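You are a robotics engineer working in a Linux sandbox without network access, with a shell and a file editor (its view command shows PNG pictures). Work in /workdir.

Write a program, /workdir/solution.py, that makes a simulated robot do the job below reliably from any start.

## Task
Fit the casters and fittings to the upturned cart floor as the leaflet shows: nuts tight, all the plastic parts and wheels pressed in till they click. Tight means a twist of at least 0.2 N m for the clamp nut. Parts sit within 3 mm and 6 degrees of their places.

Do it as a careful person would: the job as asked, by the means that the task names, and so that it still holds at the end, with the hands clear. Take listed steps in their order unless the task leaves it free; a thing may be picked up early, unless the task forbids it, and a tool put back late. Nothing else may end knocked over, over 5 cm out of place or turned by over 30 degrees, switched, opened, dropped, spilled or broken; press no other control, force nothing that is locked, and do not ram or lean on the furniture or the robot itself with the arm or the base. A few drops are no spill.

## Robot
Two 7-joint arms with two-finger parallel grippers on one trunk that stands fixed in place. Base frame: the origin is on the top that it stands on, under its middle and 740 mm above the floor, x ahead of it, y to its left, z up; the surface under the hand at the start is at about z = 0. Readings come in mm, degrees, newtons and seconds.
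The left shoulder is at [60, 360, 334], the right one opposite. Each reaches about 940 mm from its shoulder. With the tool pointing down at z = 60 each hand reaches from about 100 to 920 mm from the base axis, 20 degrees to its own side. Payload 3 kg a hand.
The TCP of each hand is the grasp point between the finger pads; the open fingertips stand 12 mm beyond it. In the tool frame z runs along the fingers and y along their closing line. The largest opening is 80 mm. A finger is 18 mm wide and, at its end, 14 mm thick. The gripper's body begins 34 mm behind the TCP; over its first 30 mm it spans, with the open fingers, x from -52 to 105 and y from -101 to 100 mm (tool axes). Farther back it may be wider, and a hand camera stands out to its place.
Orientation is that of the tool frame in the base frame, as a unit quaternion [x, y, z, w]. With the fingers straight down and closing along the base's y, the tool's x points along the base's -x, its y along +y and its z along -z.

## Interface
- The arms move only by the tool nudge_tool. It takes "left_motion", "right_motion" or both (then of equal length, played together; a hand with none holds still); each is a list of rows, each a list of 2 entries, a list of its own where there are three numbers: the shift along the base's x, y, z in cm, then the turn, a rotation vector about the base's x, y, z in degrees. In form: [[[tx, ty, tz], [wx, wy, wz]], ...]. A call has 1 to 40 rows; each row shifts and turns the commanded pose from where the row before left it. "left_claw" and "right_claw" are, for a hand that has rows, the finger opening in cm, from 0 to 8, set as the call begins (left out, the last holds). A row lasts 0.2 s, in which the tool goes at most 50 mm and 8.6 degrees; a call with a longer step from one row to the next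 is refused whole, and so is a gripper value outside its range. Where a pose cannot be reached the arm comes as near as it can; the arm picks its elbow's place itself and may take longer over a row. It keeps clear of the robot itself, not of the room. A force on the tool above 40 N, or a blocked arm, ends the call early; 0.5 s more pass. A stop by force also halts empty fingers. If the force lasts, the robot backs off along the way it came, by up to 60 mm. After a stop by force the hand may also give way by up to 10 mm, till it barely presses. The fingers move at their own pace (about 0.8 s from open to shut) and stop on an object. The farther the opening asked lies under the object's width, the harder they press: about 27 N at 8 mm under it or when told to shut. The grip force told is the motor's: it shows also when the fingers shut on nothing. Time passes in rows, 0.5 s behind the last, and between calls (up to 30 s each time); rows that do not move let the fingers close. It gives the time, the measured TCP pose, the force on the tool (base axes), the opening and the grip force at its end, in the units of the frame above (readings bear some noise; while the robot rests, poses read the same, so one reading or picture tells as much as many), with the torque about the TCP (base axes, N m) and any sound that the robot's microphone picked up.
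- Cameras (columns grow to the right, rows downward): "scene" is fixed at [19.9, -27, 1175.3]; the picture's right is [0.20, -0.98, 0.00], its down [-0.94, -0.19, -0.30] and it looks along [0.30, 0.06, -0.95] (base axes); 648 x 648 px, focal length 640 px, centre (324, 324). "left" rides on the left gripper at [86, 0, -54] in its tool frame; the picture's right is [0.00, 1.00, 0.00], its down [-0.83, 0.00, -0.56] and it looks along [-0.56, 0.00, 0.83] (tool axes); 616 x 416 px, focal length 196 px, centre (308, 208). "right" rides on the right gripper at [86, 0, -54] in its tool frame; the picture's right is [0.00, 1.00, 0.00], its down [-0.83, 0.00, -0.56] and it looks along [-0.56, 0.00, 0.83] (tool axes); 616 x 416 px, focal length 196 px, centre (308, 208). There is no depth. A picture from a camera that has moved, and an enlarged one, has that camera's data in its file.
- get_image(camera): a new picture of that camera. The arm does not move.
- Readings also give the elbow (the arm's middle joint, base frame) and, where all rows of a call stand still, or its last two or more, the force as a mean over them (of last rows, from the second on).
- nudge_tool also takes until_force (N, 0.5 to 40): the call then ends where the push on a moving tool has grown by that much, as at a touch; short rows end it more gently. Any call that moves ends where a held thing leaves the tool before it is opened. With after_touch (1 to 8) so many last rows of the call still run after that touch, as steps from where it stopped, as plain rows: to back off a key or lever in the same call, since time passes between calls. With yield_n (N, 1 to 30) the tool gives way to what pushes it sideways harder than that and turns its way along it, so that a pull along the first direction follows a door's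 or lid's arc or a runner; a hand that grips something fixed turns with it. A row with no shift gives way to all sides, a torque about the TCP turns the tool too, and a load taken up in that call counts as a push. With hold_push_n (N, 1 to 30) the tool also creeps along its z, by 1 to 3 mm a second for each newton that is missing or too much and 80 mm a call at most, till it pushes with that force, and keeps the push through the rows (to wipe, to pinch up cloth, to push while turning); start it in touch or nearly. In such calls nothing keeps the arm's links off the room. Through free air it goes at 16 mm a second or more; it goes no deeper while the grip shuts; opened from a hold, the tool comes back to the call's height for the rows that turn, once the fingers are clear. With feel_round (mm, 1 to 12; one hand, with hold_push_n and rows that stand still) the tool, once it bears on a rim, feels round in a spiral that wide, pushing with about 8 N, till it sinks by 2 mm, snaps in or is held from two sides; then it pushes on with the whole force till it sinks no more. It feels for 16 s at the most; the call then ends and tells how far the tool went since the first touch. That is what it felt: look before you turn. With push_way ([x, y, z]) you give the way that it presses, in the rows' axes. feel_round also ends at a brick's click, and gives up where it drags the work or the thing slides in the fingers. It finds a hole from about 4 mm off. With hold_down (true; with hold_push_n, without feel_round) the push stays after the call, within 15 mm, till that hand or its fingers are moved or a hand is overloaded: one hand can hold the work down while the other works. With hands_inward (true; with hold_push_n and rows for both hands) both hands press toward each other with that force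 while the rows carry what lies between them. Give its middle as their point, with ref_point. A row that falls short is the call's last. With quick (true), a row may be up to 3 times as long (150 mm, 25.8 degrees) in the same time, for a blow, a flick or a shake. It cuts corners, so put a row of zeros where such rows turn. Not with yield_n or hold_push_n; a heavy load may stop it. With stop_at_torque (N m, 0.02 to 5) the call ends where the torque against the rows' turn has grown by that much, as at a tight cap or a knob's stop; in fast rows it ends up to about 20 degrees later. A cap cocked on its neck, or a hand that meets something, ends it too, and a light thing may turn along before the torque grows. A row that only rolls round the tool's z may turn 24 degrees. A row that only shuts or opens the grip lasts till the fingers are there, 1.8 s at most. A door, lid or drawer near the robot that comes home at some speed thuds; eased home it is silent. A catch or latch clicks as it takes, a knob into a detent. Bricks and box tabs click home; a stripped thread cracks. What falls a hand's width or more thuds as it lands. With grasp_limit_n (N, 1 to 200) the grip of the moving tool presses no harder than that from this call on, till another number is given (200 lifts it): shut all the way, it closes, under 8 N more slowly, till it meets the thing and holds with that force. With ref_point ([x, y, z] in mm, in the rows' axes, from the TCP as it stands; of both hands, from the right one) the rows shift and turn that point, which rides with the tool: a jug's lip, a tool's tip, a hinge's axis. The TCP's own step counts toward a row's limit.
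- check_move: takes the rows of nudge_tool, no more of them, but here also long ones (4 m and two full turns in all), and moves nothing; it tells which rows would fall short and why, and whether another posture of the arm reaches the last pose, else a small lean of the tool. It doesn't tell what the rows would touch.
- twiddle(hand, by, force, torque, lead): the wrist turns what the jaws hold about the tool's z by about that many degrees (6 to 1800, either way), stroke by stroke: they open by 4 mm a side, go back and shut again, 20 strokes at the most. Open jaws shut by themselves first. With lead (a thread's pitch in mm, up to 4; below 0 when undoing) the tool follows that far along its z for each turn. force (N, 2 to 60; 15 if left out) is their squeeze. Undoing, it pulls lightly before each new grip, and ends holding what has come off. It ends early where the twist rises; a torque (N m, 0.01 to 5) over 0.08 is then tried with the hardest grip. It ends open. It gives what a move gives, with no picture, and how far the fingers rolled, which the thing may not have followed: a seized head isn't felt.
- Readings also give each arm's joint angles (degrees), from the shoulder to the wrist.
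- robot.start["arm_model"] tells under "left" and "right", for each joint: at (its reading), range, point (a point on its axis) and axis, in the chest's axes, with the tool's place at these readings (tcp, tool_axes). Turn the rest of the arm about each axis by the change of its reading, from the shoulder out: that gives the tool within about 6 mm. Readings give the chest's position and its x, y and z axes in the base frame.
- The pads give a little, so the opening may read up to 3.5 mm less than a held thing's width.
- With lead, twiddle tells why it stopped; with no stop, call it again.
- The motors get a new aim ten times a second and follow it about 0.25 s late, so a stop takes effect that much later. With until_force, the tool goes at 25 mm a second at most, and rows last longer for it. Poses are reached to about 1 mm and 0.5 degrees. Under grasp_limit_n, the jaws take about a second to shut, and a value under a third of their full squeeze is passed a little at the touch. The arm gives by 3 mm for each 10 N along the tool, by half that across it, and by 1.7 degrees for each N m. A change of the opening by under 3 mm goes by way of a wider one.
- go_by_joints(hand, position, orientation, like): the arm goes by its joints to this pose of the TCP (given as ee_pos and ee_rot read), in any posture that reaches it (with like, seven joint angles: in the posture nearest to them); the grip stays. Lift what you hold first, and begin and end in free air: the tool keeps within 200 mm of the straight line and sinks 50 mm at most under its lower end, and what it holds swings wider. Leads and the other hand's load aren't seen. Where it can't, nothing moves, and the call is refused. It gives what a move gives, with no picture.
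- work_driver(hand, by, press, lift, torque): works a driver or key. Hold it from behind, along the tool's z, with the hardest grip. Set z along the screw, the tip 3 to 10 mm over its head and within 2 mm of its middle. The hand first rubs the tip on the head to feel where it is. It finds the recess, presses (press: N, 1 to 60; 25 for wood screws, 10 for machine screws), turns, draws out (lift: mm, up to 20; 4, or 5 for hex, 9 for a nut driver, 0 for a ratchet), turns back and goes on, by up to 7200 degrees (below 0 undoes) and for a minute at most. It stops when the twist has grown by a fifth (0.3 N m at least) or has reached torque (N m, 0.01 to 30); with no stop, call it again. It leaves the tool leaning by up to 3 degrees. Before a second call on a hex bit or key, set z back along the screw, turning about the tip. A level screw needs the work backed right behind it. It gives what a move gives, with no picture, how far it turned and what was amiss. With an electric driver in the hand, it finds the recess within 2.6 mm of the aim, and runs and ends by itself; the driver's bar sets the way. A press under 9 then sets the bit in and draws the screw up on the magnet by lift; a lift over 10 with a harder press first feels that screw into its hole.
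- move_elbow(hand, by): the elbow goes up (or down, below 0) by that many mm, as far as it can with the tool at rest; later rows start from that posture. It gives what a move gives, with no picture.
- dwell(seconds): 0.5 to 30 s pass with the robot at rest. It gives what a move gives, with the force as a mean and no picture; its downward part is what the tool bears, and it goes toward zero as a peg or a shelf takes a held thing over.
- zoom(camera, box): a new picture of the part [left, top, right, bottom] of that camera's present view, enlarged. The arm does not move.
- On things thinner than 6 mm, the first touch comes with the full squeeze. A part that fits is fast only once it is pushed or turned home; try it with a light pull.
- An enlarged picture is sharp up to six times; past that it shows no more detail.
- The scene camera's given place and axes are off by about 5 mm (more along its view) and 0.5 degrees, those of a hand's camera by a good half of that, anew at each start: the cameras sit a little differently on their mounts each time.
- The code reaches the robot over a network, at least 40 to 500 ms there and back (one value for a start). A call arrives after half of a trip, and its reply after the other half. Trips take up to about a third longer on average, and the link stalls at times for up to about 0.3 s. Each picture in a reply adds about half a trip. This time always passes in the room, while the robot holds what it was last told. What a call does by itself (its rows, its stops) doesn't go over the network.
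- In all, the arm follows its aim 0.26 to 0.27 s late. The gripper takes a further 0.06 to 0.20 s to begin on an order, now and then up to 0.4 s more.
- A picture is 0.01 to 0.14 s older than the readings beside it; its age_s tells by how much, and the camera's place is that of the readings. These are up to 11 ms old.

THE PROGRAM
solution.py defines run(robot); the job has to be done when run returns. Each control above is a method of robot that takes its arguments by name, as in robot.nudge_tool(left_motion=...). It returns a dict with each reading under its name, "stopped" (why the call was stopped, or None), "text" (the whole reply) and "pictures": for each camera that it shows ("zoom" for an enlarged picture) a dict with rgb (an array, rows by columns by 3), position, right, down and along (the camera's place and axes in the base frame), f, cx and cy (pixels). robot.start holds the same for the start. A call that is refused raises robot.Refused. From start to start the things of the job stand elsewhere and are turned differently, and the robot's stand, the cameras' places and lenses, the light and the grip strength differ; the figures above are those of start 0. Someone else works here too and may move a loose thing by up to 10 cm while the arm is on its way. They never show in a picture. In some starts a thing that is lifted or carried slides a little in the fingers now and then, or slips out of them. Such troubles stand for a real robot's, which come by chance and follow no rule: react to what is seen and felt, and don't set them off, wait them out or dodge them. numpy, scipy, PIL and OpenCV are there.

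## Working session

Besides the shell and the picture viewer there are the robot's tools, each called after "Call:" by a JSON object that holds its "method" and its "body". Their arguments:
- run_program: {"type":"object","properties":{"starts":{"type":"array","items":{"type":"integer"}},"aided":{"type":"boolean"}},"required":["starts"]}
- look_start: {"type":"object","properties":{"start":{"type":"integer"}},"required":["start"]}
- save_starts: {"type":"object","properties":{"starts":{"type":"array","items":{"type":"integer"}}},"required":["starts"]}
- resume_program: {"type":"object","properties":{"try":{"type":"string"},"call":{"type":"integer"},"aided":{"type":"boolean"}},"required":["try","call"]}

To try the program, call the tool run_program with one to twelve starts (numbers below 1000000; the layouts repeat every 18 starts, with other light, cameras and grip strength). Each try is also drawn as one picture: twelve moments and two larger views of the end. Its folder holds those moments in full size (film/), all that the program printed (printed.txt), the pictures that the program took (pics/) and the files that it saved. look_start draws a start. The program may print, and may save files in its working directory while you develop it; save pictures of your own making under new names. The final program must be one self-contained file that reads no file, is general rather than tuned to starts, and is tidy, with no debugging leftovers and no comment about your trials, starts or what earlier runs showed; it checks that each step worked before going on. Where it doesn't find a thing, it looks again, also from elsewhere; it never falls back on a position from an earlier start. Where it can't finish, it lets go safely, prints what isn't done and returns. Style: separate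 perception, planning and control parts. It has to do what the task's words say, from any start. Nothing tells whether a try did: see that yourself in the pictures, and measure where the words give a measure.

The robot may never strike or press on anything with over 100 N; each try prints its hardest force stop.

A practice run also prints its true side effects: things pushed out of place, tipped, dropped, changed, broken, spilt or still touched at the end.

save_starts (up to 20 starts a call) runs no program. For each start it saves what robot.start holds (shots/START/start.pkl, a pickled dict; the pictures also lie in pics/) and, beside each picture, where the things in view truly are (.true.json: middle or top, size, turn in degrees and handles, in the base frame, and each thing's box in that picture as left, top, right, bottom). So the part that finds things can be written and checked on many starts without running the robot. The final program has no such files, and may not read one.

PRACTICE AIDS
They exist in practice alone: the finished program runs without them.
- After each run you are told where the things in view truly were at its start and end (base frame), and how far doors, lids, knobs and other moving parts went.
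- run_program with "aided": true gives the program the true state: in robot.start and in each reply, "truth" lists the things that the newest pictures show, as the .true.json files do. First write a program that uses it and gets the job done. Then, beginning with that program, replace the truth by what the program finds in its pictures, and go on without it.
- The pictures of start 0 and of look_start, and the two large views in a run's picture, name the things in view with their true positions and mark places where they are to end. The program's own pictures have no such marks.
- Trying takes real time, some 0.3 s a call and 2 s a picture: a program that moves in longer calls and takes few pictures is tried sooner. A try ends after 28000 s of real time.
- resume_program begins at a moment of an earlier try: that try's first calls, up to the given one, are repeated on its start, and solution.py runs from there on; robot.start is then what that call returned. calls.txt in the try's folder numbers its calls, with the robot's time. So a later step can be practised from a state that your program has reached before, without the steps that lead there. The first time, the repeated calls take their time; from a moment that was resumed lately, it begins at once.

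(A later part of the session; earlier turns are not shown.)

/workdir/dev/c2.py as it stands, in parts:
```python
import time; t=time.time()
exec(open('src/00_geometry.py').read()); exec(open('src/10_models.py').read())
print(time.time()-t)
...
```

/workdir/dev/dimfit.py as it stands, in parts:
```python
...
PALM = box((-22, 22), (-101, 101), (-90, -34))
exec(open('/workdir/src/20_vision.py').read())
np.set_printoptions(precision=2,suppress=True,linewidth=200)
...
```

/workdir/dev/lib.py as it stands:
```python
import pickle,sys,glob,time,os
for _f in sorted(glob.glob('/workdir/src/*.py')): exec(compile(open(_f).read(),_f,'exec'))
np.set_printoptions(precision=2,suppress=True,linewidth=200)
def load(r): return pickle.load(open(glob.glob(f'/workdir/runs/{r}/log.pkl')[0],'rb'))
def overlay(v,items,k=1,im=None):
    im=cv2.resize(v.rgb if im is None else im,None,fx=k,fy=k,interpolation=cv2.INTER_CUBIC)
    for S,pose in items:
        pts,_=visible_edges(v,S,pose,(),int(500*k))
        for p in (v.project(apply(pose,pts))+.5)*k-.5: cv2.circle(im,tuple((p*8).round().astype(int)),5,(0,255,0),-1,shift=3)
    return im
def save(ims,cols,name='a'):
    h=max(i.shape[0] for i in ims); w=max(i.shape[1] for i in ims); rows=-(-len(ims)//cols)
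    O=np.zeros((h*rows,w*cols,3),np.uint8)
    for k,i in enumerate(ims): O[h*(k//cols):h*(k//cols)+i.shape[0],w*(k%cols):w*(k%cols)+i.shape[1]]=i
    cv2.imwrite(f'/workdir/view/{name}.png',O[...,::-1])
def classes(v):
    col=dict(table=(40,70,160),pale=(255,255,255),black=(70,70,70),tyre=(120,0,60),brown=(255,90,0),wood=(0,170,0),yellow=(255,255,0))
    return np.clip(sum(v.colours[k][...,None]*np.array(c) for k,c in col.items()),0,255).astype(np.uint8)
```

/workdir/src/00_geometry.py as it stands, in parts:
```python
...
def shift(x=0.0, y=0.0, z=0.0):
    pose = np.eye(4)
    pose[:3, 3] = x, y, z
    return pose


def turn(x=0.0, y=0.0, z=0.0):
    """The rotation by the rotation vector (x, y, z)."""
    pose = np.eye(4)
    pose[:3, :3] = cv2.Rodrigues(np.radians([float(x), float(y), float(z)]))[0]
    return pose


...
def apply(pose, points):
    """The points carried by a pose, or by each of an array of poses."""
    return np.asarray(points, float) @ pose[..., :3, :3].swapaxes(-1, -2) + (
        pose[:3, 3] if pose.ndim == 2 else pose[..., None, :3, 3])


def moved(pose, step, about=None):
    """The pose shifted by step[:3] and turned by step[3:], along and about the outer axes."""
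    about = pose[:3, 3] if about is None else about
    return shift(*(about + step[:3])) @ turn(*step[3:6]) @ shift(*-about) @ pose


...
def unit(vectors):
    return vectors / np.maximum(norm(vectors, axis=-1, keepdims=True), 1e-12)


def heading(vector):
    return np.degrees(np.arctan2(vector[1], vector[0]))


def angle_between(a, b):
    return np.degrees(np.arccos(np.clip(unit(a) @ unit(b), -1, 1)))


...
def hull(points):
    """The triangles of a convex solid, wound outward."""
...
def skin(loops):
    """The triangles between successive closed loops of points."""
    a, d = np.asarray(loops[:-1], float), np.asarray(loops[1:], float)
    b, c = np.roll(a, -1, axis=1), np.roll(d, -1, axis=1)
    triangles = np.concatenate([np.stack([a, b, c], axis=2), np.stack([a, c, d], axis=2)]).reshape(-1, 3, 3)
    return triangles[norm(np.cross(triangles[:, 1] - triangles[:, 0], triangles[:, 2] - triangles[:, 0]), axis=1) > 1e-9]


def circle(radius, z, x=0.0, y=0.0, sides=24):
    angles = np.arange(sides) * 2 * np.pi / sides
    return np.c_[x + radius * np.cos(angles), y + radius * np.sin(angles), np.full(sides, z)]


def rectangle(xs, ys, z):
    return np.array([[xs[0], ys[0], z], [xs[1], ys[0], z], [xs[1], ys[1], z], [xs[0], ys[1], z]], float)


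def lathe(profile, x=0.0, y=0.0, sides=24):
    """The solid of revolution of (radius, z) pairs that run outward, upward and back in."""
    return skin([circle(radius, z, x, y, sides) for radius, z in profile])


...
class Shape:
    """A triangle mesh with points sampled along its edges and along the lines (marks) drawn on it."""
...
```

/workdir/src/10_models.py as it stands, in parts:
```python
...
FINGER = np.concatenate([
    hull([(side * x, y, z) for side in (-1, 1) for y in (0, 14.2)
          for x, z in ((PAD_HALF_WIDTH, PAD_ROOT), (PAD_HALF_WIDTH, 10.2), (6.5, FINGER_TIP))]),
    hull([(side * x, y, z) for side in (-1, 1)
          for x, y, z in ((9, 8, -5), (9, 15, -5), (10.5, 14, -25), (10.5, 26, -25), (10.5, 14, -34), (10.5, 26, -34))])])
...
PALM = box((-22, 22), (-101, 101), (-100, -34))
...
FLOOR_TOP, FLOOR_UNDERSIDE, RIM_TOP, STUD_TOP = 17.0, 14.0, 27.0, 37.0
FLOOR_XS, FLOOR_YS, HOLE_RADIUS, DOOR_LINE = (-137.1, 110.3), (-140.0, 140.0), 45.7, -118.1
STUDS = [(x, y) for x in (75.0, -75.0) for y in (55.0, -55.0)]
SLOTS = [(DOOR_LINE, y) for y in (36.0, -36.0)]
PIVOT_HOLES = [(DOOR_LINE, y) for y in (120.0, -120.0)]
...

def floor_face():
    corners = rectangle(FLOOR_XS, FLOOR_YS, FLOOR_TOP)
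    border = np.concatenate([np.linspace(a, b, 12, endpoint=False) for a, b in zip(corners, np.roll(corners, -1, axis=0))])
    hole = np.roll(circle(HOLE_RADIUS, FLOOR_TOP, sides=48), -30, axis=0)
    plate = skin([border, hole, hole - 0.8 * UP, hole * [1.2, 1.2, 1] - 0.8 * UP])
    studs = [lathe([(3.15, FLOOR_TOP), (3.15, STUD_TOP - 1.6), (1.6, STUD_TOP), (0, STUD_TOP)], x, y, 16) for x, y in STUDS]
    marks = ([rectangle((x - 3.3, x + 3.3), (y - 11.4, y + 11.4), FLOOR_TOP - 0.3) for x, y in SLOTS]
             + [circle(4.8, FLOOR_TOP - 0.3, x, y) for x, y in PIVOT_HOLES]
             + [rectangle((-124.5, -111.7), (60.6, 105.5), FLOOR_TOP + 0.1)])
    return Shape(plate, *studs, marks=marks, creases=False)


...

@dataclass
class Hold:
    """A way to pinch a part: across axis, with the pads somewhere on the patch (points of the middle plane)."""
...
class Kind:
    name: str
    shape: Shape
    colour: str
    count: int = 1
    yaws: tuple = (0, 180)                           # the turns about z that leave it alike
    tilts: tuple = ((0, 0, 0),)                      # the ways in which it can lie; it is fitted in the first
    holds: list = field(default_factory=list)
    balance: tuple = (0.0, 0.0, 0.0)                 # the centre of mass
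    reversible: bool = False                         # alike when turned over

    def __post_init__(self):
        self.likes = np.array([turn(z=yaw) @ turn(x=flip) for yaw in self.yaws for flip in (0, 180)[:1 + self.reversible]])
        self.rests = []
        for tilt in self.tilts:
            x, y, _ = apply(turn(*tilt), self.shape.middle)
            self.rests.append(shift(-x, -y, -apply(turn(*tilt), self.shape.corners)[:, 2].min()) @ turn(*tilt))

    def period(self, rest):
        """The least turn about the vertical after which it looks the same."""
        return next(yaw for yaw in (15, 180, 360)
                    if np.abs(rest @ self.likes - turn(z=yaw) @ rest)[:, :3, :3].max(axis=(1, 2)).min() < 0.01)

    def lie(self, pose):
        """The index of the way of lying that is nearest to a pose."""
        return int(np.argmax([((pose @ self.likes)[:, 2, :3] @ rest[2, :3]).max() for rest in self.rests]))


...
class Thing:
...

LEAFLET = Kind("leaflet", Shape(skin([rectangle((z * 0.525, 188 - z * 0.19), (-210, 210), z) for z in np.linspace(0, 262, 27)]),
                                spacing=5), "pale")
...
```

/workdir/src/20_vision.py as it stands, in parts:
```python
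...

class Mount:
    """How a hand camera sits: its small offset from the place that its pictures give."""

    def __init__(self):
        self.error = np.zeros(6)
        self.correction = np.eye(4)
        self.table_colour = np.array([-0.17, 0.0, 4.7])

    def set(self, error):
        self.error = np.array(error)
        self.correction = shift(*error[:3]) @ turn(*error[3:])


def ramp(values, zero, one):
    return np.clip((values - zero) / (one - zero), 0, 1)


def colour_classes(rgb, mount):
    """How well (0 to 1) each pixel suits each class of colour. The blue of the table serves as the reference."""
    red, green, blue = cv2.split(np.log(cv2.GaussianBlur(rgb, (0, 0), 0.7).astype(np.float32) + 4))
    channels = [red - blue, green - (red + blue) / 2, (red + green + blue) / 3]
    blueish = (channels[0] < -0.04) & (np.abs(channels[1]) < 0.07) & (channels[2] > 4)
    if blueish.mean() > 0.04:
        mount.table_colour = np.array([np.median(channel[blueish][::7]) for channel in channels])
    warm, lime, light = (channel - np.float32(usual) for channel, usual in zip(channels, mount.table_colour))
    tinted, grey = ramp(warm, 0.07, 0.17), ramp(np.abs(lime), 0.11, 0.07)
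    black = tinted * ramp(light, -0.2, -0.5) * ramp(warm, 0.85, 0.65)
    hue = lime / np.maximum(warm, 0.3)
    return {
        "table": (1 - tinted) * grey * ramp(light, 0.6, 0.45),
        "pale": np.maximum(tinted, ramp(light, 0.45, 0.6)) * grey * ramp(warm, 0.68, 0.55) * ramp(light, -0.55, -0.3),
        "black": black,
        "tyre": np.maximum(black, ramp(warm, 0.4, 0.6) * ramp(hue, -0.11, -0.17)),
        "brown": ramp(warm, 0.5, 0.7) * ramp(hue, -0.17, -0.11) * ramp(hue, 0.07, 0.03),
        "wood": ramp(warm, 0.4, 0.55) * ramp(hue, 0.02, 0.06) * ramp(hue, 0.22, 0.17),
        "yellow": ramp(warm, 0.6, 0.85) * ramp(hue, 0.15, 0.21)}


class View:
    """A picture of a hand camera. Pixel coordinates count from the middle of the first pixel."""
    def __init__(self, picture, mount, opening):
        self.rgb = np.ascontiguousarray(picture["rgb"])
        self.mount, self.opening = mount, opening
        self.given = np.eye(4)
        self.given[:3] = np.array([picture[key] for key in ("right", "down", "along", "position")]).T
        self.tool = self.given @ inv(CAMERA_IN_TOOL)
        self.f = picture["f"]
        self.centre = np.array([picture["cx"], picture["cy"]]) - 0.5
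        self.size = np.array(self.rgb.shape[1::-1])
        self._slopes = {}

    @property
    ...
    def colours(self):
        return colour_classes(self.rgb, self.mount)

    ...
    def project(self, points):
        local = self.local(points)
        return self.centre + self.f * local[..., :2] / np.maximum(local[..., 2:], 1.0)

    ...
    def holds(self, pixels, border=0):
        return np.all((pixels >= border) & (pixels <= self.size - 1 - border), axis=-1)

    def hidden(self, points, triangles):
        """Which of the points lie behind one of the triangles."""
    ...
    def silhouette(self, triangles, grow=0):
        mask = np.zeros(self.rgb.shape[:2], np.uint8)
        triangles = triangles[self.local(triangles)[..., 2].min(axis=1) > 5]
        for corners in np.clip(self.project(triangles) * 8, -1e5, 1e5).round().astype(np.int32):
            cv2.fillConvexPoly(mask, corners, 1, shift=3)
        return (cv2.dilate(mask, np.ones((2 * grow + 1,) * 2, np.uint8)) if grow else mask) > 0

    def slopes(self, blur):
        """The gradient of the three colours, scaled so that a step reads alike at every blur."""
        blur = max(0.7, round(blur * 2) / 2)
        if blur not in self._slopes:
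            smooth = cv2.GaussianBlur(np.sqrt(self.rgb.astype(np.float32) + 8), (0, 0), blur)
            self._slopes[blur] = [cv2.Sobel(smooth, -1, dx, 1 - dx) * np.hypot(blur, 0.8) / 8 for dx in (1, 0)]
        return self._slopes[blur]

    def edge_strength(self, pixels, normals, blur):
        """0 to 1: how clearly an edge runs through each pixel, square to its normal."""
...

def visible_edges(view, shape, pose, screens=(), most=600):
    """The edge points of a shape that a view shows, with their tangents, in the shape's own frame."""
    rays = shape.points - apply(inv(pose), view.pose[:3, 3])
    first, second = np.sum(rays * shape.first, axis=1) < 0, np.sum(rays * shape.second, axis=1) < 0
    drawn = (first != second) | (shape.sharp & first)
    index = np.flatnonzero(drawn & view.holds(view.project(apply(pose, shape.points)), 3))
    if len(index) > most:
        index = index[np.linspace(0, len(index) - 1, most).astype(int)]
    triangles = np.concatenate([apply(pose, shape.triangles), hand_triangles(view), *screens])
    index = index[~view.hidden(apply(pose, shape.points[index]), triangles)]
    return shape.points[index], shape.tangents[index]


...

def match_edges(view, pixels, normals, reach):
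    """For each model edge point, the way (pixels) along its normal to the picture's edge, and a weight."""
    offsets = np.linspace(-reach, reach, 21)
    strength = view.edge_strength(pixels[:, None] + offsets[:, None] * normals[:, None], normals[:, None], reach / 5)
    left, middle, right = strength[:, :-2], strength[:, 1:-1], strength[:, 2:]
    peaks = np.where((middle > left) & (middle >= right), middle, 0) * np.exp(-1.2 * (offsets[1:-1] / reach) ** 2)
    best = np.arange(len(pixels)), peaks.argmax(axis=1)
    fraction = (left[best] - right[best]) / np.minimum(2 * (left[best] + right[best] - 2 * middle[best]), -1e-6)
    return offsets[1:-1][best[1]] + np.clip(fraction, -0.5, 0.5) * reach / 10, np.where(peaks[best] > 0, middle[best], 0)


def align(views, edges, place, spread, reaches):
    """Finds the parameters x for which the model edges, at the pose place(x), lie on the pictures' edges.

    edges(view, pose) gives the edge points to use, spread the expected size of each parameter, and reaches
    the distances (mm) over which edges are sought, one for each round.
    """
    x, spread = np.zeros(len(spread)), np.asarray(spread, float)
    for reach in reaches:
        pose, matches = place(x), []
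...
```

View /workdir/view/a.png

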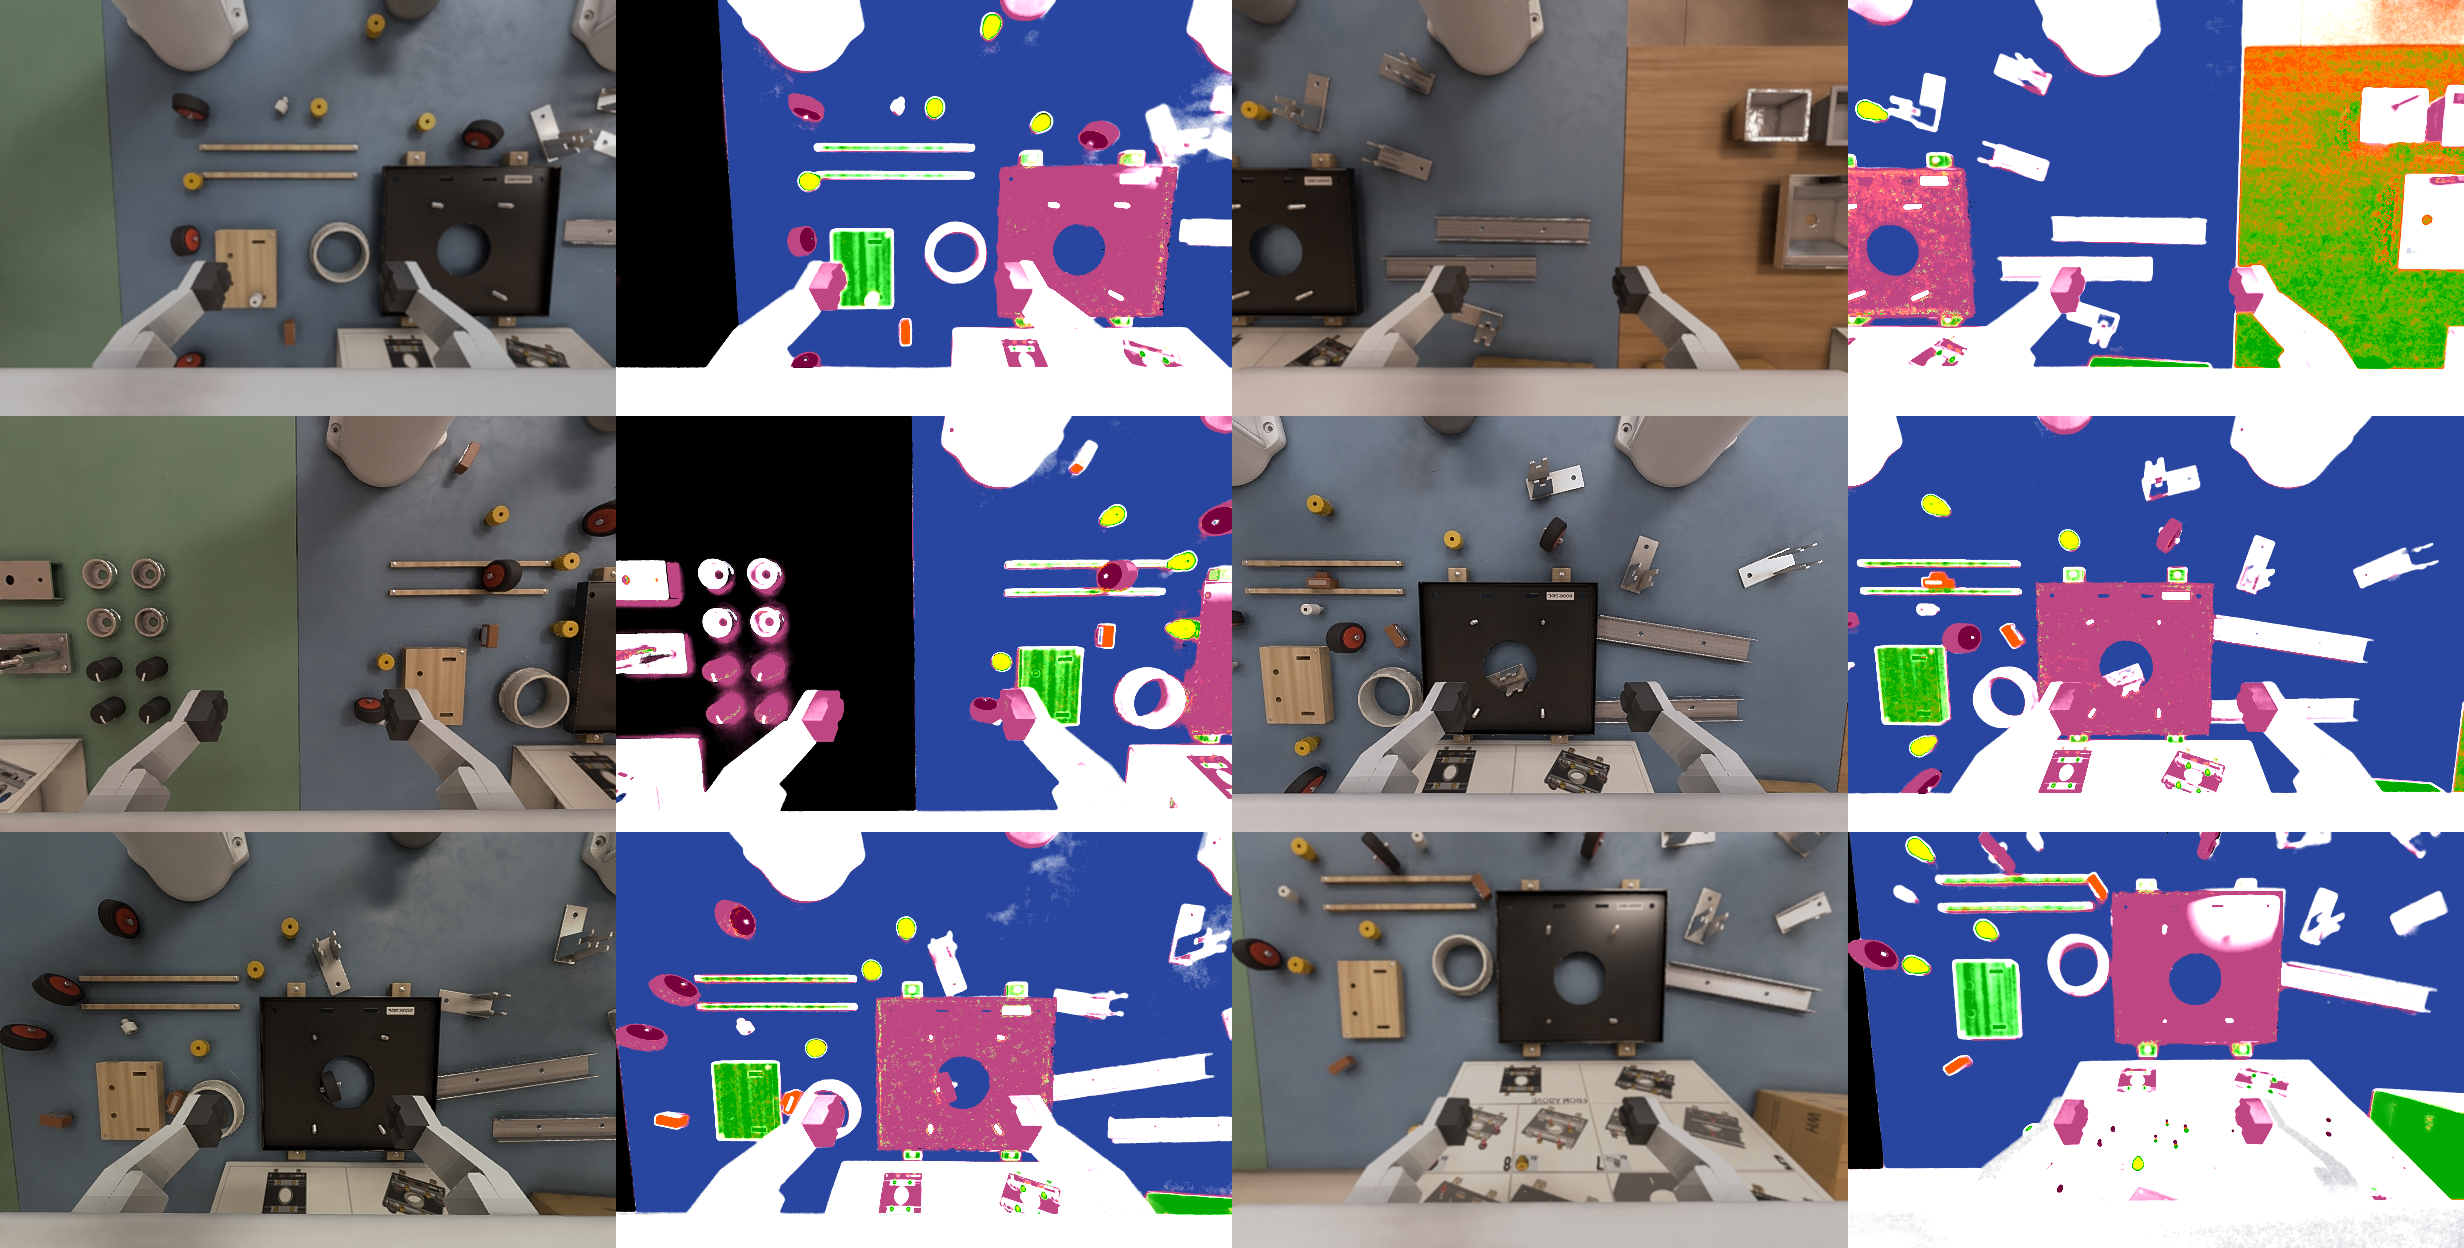

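```bash
cd /workdir && python - <<'E'
s=open('src/20_vision.py').read()
s=s.replace('''        "tyre": np.maximum(black, ramp(warm, 0.4, 0.6) * ramp(hue, -0.11, -0.17)),
        "brown": ramp(warm, 0.5, 0.7) * ramp(hue, -0.17, -0.11) * ramp(hue, 0.07, 0.03),
        "wood": ramp(warm, 0.4, 0.55) * ramp(hue, 0.02, 0.06) * ramp(hue, 0.22, 0.17),''','''        "red": ramp(warm, 0.4, 0.6) * ramp(hue, -0.13, -0.19) * ramp(light, -1.3, -1.0),
        "brown": ramp(warm, 0.4, 0.62) * ramp(hue, -0.19, -0.13) * ramp(hue, 0.07, 0.03) * ramp(light, -1.1, -0.8),
        "wood": ramp(warm, 0.3, 0.45) * ramp(hue, 0.0, 0.05) * ramp(hue, 0.22, 0.17) * ramp(light, -1.0, -0.7),''')
s=s.replace('''        "black": black,''','''        "black": tinted * ramp(light, -0.2, -0.5),''').replace('''    black = tinted * ramp(light, -0.2, -0.5) * ramp(warm, 0.85, 0.65)\n''','')
a=s.index('def visible_edges')
s=s[:a].rstrip()+'''

    def edge_maps(self, tolerance):
        """For eight directions of the normal: the clearest edge within the tolerance (pixels) of each pixel."""
        tolerance = max(1, round(tolerance))
        if tolerance not in self._edge_maps:
            gx, gy = self.slopes(min(tolerance / 3, 2.0))
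            xx, xy, yy = ((a * b).sum(axis=2) for a, b in ((gx, gx), (gx, gy), (gy, gy)))
            maps = []
            for angle in np.arange(8) * np.pi / 8:
                c, s = np.float32(np.cos(angle)), np.float32(np.sin(angle))
                across = np.abs(c * c * xx + 2 * c * s * xy + s * s * yy)
                strength = np.maximum(np.sqrt(across) - 1.5 * np.sqrt(np.abs(xx + yy - across)), 0)
                maps.append(cv2.dilate(strength / (strength + 0.3), np.ones((2 * tolerance + 1,) * 2, np.uint8)))
            self._edge_maps[tolerance] = np.array(maps, np.float16)
        return self._edge_maps[tolerance]

    def sample(self, image, pixels, *layer):
        """The image's values at the pixels; 0 outside the picture."""
        column, row = np.moveaxis(np.clip(pixels + 0.5, 0, self.size - 1).astype(int), -1, 0)
        return image[(*layer, row, column)] * self.holds(pixels)

    @cached_property
    def hand(self):
        return np.concatenate([apply(self.tool, PALM)] + [
            apply(self.tool @ turn(z=angle) @ shift(y=self.opening / 2), FINGER) for angle in (0, 180)])

    @cached_property
    def hand_mask(self):
        mask = self.silhouette(self.hand, grow=round(2 * self.f / 100))
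        mask[max(0, int(self.centre[1] + 0.76 * self.f)):] = True
        return mask


def visible_edges(view, shape, pose, screens=None, most=400):
    """The edge points of a shape that a view shows, with their tangents, in the shape's own frame."""
    rays = shape.points - apply(inv(pose), view.pose[:3, 3])
    first, second = np.sum(rays * shape.first, axis=1) < 0, np.sum(rays * shape.second, axis=1) < 0
    index = np.flatnonzero((first != second) | (shape.sharp & first))
    index = index[view.holds(view.project(apply(pose, shape.points[index])), 3)]
    if len(index) > most:
        index = index[np.linspace(0, len(index) - 1, most).astype(int)]
    triangles = apply(pose, shape.triangles)
    triangles = np.concatenate([triangles, view.hand] + ([] if screens is None else [screens]))
    index = index[~view.hidden(apply(pose, shape.points[index]), triangles)]
    return shape.points[index], shape.tangents[index]


def edge_pixels(view, pose, points, tangents):
    pixels = view.project(apply(pose, points))
    direction = unit(view.project(apply(pose, points + 0.2 * tangents)) - pixels)
    return pixels, direction[:, ::-1] * [-1, 1]


'''+s[s.index('def match_edges'):s.index('def align')]+'''def align(sights, spread, reaches, screens=None, most=400):
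    """The parameters x for which the model edges lie on the pictures' edges.

    sights(x) lists (view, shape, pose), spread gives the usual size of each parameter, and reaches the
    distances (mm) over which edges are sought, one for each round.
    """
    x, spread = np.zeros(len(spread)), np.asarray(spread, float) + 1e-6
    for reach in reaches:
        matches = {}
        for number, (view, shape, pose) in enumerate(sights(x)):
            points, tangents = visible_edges(view, shape, pose, screens, most)
            if len(points) >= 8:
                pixels, normals = edge_pixels(view, pose, points, tangents)
                width = max(2.0, reach * view.scale(apply(pose, points.mean(axis=0))))
                way, weight = match_edges(view, pixels, normals, width)
                matches[number] = points, normals / width, pixels + way[:, None] * normals, weight
        if not matches:
            break

        def misses(values):
            seen = sights(values)
            return np.concatenate([np.sum((seen[number][0].project(apply(seen[number][2], points)) - found) * normals, axis=1)
                                   for number, (points, normals, found, _) in matches.items()])

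        miss = misses(x)
        jacobian = np.stack([(misses(x + step) - miss) / 0.01 for step in np.eye(len(x)) * 0.01], axis=1)
        trust, step = np.concatenate([match[3] for match in matches.values()]) ** 2, np.zeros(len(x))
        for tolerance in (0.8, 0.5, 0.3, 0.2, 0.2):
            weighted = jacobian.T * trust / (1 + ((miss + jacobian @ step) / tolerance) ** 2) ** 2
            prior = 1 / (spread ** 2 + (x + step) ** 2 / 4)
            step = -np.linalg.solve(weighted @ jacobian + np.diag(prior), weighted @ miss + prior * x)
        x = x + step
    sights(x)
    return x


class Search:
    """Looks for things of one kind in some views, leaving aside what the known things explain."""

    def __init__(self, views, kind, known):
        self.views, self.kind, self.known = views, kind, known
        self._evidence = {}

    def evidence(self, view):
        """From -1 (another colour) over 0 (hidden or explained) to 1 (the kind's colour), for each pixel."""
        if view not in self._evidence:
            covered = {colour: np.zeros(view.rgb.shape[:2], bool) for colour in view.colours}
            for thing in self.known:
                for colour in thing.kind.colours:
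                    covered[colour] |= view.outline(thing)
            match = np.max([view.colours[colour] * ~covered[colour] for colour in self.kind.colours], axis=0)
            evidence = np.where(np.any(list(covered.values()), axis=0), match, 2 * match - 1)
            self._evidence[view] = np.where(view.hand_mask, 0, evidence).astype(np.float32)
        return self._evidence[view]

    def screens(self, point):
        """The triangles of the known things that may hide something at a point."""
        near = [thing.triangles for thing in self.known
                if norm(thing.middle - point) < thing.kind.shape.radius + self.kind.shape.radius + 25]
        return np.concatenate(near) if near else None

    def best_views(self, point, most=3):
        def worth(view):
            pixels = view.project(point + min(self.kind.shape.radius, 60) * 0.7 * circle(1, 0, sides=6))
            return view.sample(~view.hand_mask, pixels).mean() ** 2 * view.scale(point) * unit(view.pose[:3, 3] - point)[2]
        ranked = sorted(self.views, key=worth, reverse=True)[:most]
        return [view for view in ranked if worth(view) > 0.25 * worth(ranked[0])]

    def quality(self, views, pose, screens):
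        """0 to 1: how well the edges and the colour in the views suit the thing at a pose."""
        shape, sums = self.kind.shape, np.zeros(5)
        for view in views:
            points, tangents = visible_edges(view, shape, pose, screens, 250)
            if len(points) < 8:
                continue
            scale = view.scale(apply(pose, shape.middle))
            pixels, normals = edge_pixels(view, pose, points, tangents)
            offsets = np.linspace(-1, 1, 3)[:, None] * max(0.6, 0.3 * scale)
            edges = view.edge_strength(pixels[:, None] + offsets * normals[:, None], normals[:, None], scale / 4).max(axis=1)
            outline = view.silhouette(apply(pose, shape.triangles))
            border = cv2.dilate(outline.view(np.uint8), np.ones((3, 3)), iterations=int(3 + 2 * scale)) > cv2.dilate(
                outline.view(np.uint8), np.ones((3, 3)), iterations=2)
            inside, outside = self.evidence(view)[outline], self.evidence(view)[border]
            if len(inside) and len(outside):
                sums += len(points) * scale * np.array([1, edges.mean(), np.maximum(inside, 0).mean(),
                                                        max(np.abs(inside).mean(), 0.5), np.maximum(outside, 0).mean()])
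        _, edges, coloured, telling, spilt = sums / max(sums[0], 1e-9)
        return edges * (coloured / max(telling, 1e-9)) * (1 - 0.7 * spilt)

    def guesses(self, views, point, radius, heights, screens):
        """Rough poses near a point, the best one for each way of lying, height and heading."""
        shape = self.kind.shape
        step = max(2.0, radius / 7)
        grid = np.arange(-radius, radius + 0.1, step)
        offsets = np.array([(x, y) for x in grid for y in grid if np.hypot(x, y) <= radius + 0.1])
        skin_points = shape.skin[np.linspace(0, len(shape.skin) - 1, 50).astype(int)]
        for number, rest in enumerate(self.kind.rests):
            yaw_step = np.clip(np.degrees(2 * step / shape.radius), 3, 15)
            for z, yaw in itertools.product(heights, np.arange(0, self.kind.period(rest), yaw_step)
                                            if self.kind.period(rest) > 15 else [0]):
                pose = shift(point[0], point[1], z) @ turn(z=yaw) @ rest
                edge_sum, colour_sum, count = 0, 0, 0
                for view in views:
                    points, tangents = visible_edges(view, shape, pose, screens, 110)
                    if len(points) < 8:
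                        continue
                    normals = edge_pixels(view, pose, points, tangents)[1]
                    spots = apply(pose, np.concatenate([points, skin_points]))
                    pixels = view.project(spots)
                    pixels = pixels + np.tensordot(offsets, [view.project(spots + axis) - pixels for axis in np.eye(3)[:2]], 1)
                    direction = np.round(np.arctan2(normals[:, 1], normals[:, 0]) * 8 / np.pi).astype(int) % 8
                    maps = view.edge_maps(0.6 * step * view.scale(np.r_[point[:2], 15]))
                    edge_sum += view.sample(maps, pixels[:, :len(points)], direction).sum(axis=1, dtype=float)
                    colour_sum += view.sample(self.evidence(view), pixels[:, len(points):]).mean(axis=1) * len(points)
                    count += len(points)
                if count:
                    scores = edge_sum / count * (1 + colour_sum / count)
                    yield scores.max(), number, shift(*offsets[scores.argmax()]) @ pose

    def refine(self, views, pose, screens, reach=3.0, rise=0.0):
        shape = self.kind.shape
        middle = apply(pose, shape.middle)
        reaches = np.geomspace(reach, max(0.6, min(reach, 2 / views[0].scale(middle))), 4)
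        step = align(lambda x: [(view, shape, moved(pose, np.r_[x[:3], 0, 0, x[3]], middle)) for view in views],
                     [reach, reach, rise, 5], reaches, screens, 250)
        return moved(pose, np.r_[step[:3], 0, 0, step[3]], middle)

    def near(self, point, radius, heights=(0.0,)):
        """(quality, pose) of the best fit whose middle lies about within a radius of a point."""
        point = np.r_[point[:2], heights[-1] + self.kind.shape.middle[2]]
        views, screens = self.best_views(point), self.screens(point)
        ranked = sorted(self.guesses(views[:2], point, radius, heights, screens), key=lambda guess: -guess[0])
        fits, tried = [(0.0, None)], []
        for score, number, pose in ranked:
            alike = [other for way, other in tried if way == number]
            if score < 0.7 * ranked[0][0] or len(alike) >= 3 or any(
                    angle_between(pose[:2, :3].ravel(), other[:2, :3].ravel()) < 20 and abs(pose[2, 3] - other[2, 3]) < 1
                    for other in alike):
                continue
            tried.append((number, pose))
            pose = self.refine(views, pose, screens, max(3.0, radius / 5))
            fits.append((self.quality(views, pose, screens) * (0.95 if number else 1), pose))
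        return max(fits, key=lambda fit: fit[0])

    def spots(self, most, region=None):
        """Places on the table whose colour suggests the kind, the likeliest first."""
        shape = self.kind.shape
        total, weights = 0, 1e-6
        for view in self.views:
            warp = view.plan_homography(min(shape.middle[2], 25) if shape.radius < 45 else 5.0)
            flags = cv2.WARP_INVERSE_MAP | cv2.INTER_LINEAR
            weight = cv2.warpPerspective((~view.hand_mask).astype(np.float32), warp, PLAN.shape[1::-1], flags=flags)
            weight *= (np.sum((PLAN - view.pose[:2, 3]) ** 2, axis=2) / view.pose[2, 3] ** 2 + 1) ** -3 * (
                (PLAN - view.pose[:2, 3]) @ view.pose[:2, 2] > view.pose[2, 3] * view.pose[2, 2])
            total = total + weight * cv2.warpPerspective(self.evidence(view), warp, PLAN.shape[1::-1], flags=flags)
            weights = weights + weight
        plan, best = (total / weights).astype(np.float32), np.full(PLAN.shape[:2], -1, np.float32)
        half = int(shape.radius / PLAN_STEP) + 7
        rest = self.kind.rests[0]
        for yaw in np.arange(0, self.kind.period(rest), 15 if shape.radius < 100 else 5):
            footprint = np.zeros((2 * half + 1,) * 2, np.uint8)
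            for corners in apply(turn(z=yaw) @ rest, shape.triangles)[..., 1::-1] / PLAN_STEP + half:
                cv2.fillConvexPoly(footprint, corners.round().astype(np.int32), 1)
            border = cv2.dilate(footprint, np.ones((11, 11))) - cv2.dilate(footprint, np.ones((5, 5)))
            template = footprint / footprint.sum() - 0.5 * border / border.sum()
            best = np.maximum(best, cv2.filter2D(plan, -1, template.astype(np.float32), borderType=cv2.BORDER_CONSTANT))
        if region is not None:
            best[~region] = -1
        spots = []
        while len(spots) < most and best.max() > 0.1:
            spots.append(PLAN[np.unravel_index(best.argmax(), best.shape)])
            best[norm(PLAN - spots[-1], axis=2) < min(shape.radius, 30) + 3] = -1
        return spots

'''
s=s.replace('''        self._slopes = {}
''','''        self._slopes, self._edge_maps, self._outlines = {}, {}, {}
''')
s=s.replace('''    def slopes(self, blur):''','''    def outline(self, thing):
        key = thing.kind, thing.pose.tobytes()
        if key not in self._outlines:
            self._outlines[key] = self.silhouette(thing.triangles, grow=2)
        return self._outlines[key]

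    def plan_homography(self, z):
        """From (column, row) of the plan at the height z to pixels."""
        pose = self.pose
        lens = np.array([[self.f, 0, self.centre[0]], [0, self.f, self.centre[1]], [0, 0, 1]])
        return lens @ pose[:3, :3].T @ np.c_[[0, PLAN_STEP, 0], [PLAN_STEP, 0, 0], np.r_[PLAN[0, 0], z] - pose[:3, 3]]

    def slopes(self, blur):''')
s=s.replace('''

class Mount:''','''
PLAN_STEP = 2.0
PLAN = np.stack(np.meshgrid(np.arange(-20, 800, PLAN_STEP), np.arange(-780, 780, PLAN_STEP), indexing="ij"), axis=-1)


class Mount:''',1)
s=s.replace('''        mask = np.zeros(self.rgb.shape[:2], np.uint8)
        triangles = triangles[self.local(triangles)[..., 2].min(axis=1) > 5]
''','''        mask = np.zeros(self.rgb.shape[:2], np.uint8)
        local = self.local(triangles)
        facing = np.sum(np.cross(local[:, 0], local[:, 1]) * local[:, 2], axis=1) < 0
        triangles = triangles[facing & (local[..., 2].min(axis=1) > 5)]
''')
open('src/20_vision.py','w').write(s)

s=open('src/10_models.py').read()
s=s.replace("    colour: str\n","    colours: tuple\n")
for c in ("pale","brown","yellow"): s=s.replace(f'"{c}", ',f'("{c}",), ')
s=s.replace('"tyre", ','("black", "red"), ')
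a=s.index('LEAFLET = ')
s=s[:a]+'''FLOOR = Kind("cart floor", Shape(FLOOR_FACE.triangles, FLOOR_RIM, marks=FLOOR_MARKS, spacing=3, creases=False), ("black",), yaws=(0,))
BATTENS = Kind("battens", Shape(*[box((-163, 137), (y - 15, y + 15), (0, FLOOR_UNDERSIDE)) for y in (-85, 85)], spacing=4),
               ("wood", "pale"))
LEAFLET = Kind("leaflet", Shape(skin([rectangle((z * 0.525, 188 - z * 0.19), (-210, 210), z) for z in np.linspace(0, 262, 27)]),
                                hull(np.r_[rectangle((1, 187), (-209, 209), 0), rectangle((0, 188), (-210, 210), 0.1)]),
                                spacing=5), ("pale", "black", "yellow", "brown", "red", "wood"), yaws=(0,))
CARTON = Kind("carton", Shape(box((-80, 80), (-110, 110), (0, 110)), spacing=4), ("wood", "brown", "yellow"))
BLOCK = Kind("block", Shape(box((-66.2, 66.2), (-50.1, 50.1), (0, 16)), spacing=2), ("wood",))
STRIPS = Kind("strips", Shape(*[box((x - 4.2, x + 4.2), (-131.6, 131.6), (0, 8)) for x in (-23, 23)], spacing=2),
              ("wood", "pale"))
ARM_FOOT = Kind("arm foot", Shape(lathe([(0, 0), (72, 0), (72, 140), (60, 150), (60, 300), (0, 300)]),
                                  hull([(x, side * y, z) for side in (-1, 1) for z in (0, 20) for x, y in ((25, 75), (-20, 97), (-150, 60))]),
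                                  spacing=10), ("pale", "black"))
POST_FOOT = Kind("post", Shape(lathe([(0, 0), (47, 0), (47, 15), (12, 15), (12, 300), (0, 300)]), spacing=10), ("pale", "black"))

'''
a=s.index('def floor_face'); b=s.index('@dataclass\nclass Hold')
s=s[:a]+'''def floor_plate():
    corners = rectangle(FLOOR_XS, FLOOR_YS, FLOOR_TOP)
    border = np.concatenate([np.linspace(a, b, 12, endpoint=False) for a, b in zip(corners, np.roll(corners, -1, axis=0))])
    hole = np.roll(circle(HOLE_RADIUS, FLOOR_TOP, sides=48), -30, axis=0)
    return skin([border, hole, hole - 0.8 * UP, hole * [1.2, 1.2, 1] - 0.8 * UP])


FLOOR_MARKS = ([rectangle((x - 3.3, x + 3.3), (y - 11.4, y + 11.4), FLOOR_TOP - 0.3) for x, y in SLOTS]
               + [circle(4.8, FLOOR_TOP - 0.3, x, y) for x, y in PIVOT_HOLES]
               + [rectangle((-124.5, -111.7), (60.6, 105.5), FLOOR_TOP + 0.1)])
FLOOR_FACE = Shape(floor_plate(), *[lathe([(3.15, FLOOR_TOP), (3.15, STUD_TOP - 1.6), (1.6, STUD_TOP), (0, STUD_TOP)], x, y, 16)
                                    for x, y in STUDS], marks=FLOOR_MARKS, creases=False)
FLOOR_RIM = skin([rectangle(np.add(FLOOR_XS, (inset, -inset)), np.add(FLOOR_YS, (inset, -inset)), z)
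                  for inset, z in ((0, FLOOR_TOP - 2), (0, RIM_TOP), (2, RIM_TOP), (2, FLOOR_TOP))])


'''+s[b:]
s=s.replace('''            self.rests.append(shift(-x, -y, -apply(turn(*tilt), self.shape.corners)[:, 2].min()) @ turn(*tilt))''','''            self.rests.append(shift(-x, -y, self.raised - apply(turn(*tilt), self.shape.corners)[:, 2].min()) @ turn(*tilt))''')
s=s.replace('''    reversible: bool = False                         # alike when turned over
''','''    reversible: bool = False                         # alike when turned over
    raised: float = 0.0                              # the height of its lowest point at rest
''').replace('("black",), yaws=(0,))','("black",),\n             yaws=(0,), raised=FLOOR_TOP - 2)')
open('src/10_models.py','w').write(s)
E
cat > dev/c4.py <<'E'
exec(open('dev/lib.py').read())
cv2.setNumThreads(1)
ims=[]
for s in map(int,sys.argv[1:]):
    L=load(f'00[89]_start{s}'); M={h:Mount() for h in HANDS}; V=[View(p,M[p['cam']],80) for p in L[:-1]]
    known=[Thing(ARM_FOOT,shift(60,y)) for y in(360,-360)]+[Thing(POST_FOOT,shift())]; out=[]
    for kind in (FLOOR,LEAFLET,BLOCK,STRIPS,CARTON):
        t=time.time(); S=Search(V,kind,known); sp=S.spots(2); fits=[S.near(p,20 if kind in(FLOOR,BLOCK,STRIPS) else 42) for p in sp]
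        q,pose=max(fits,key=lambda f:f[0]); known.append(Thing(kind,pose))
        if kind is FLOOR: F=pose; known.append(Thing(BATTENS,pose))
        rel=pose if kind is FLOOR else inv(F)@pose
        out.append(f"{kind.name} {[round(float(f[0]),2) for f in fits]} {rel[:2,3].round(0)} {heading(rel[:,0]):.1f} {time.time()-t:.1f}s")
    print(s,' | '.join(out)); ims.append(overlay(V[1],[(t.kind.shape,t.pose) for t in known])); ims.append(overlay(V[2],[(t.kind.shape,t.pose) for t in known]))
save(ims[:6],3)
E
python dev/c4.py 2 5 11
```

```text
2 cart floor [0.6, 0.4] [428.  95.] 0.4 2.9s | leaflet [0.67, 0.68] [145.  -1.] -0.1 3.1s | block [0.75, 0.33] [  32. -370.] 179.2 1.3s | strips [0.7, 0.63] [-153. -312.] -0.2 2.1s | carton [0.58, 0.58] [294. 437.] 175.5 1.5sTraceback (most recent call last):
  File "/workdir/dev/c4.py", line 13, in <module>
    print(s,' | '.join(out)); ims.append(overlay(V[1],[(t.kind.shape,t.pose) for t in known])); ims.append(overlay(V[2],[(t.kind.shape,t.pose) for t in known]))
                                         ~~~~~~~^^^^^^^^^^^^^^^^^^^^^^^^^^^^^^^^^^^^^^^^^^^^^
  File "<string>", line 8, in overlay
  File "/workdir/src/20_vision.py", line 181, in visible_edges
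    triangles = np.concatenate([triangles, view.hand] + ([] if screens is None else [screens]))
ValueError: all the input arrays must have same number of dimensions, but the array at index 0 has 3 dimension(s) and the array at index 2 has 1 dimension(s)
```

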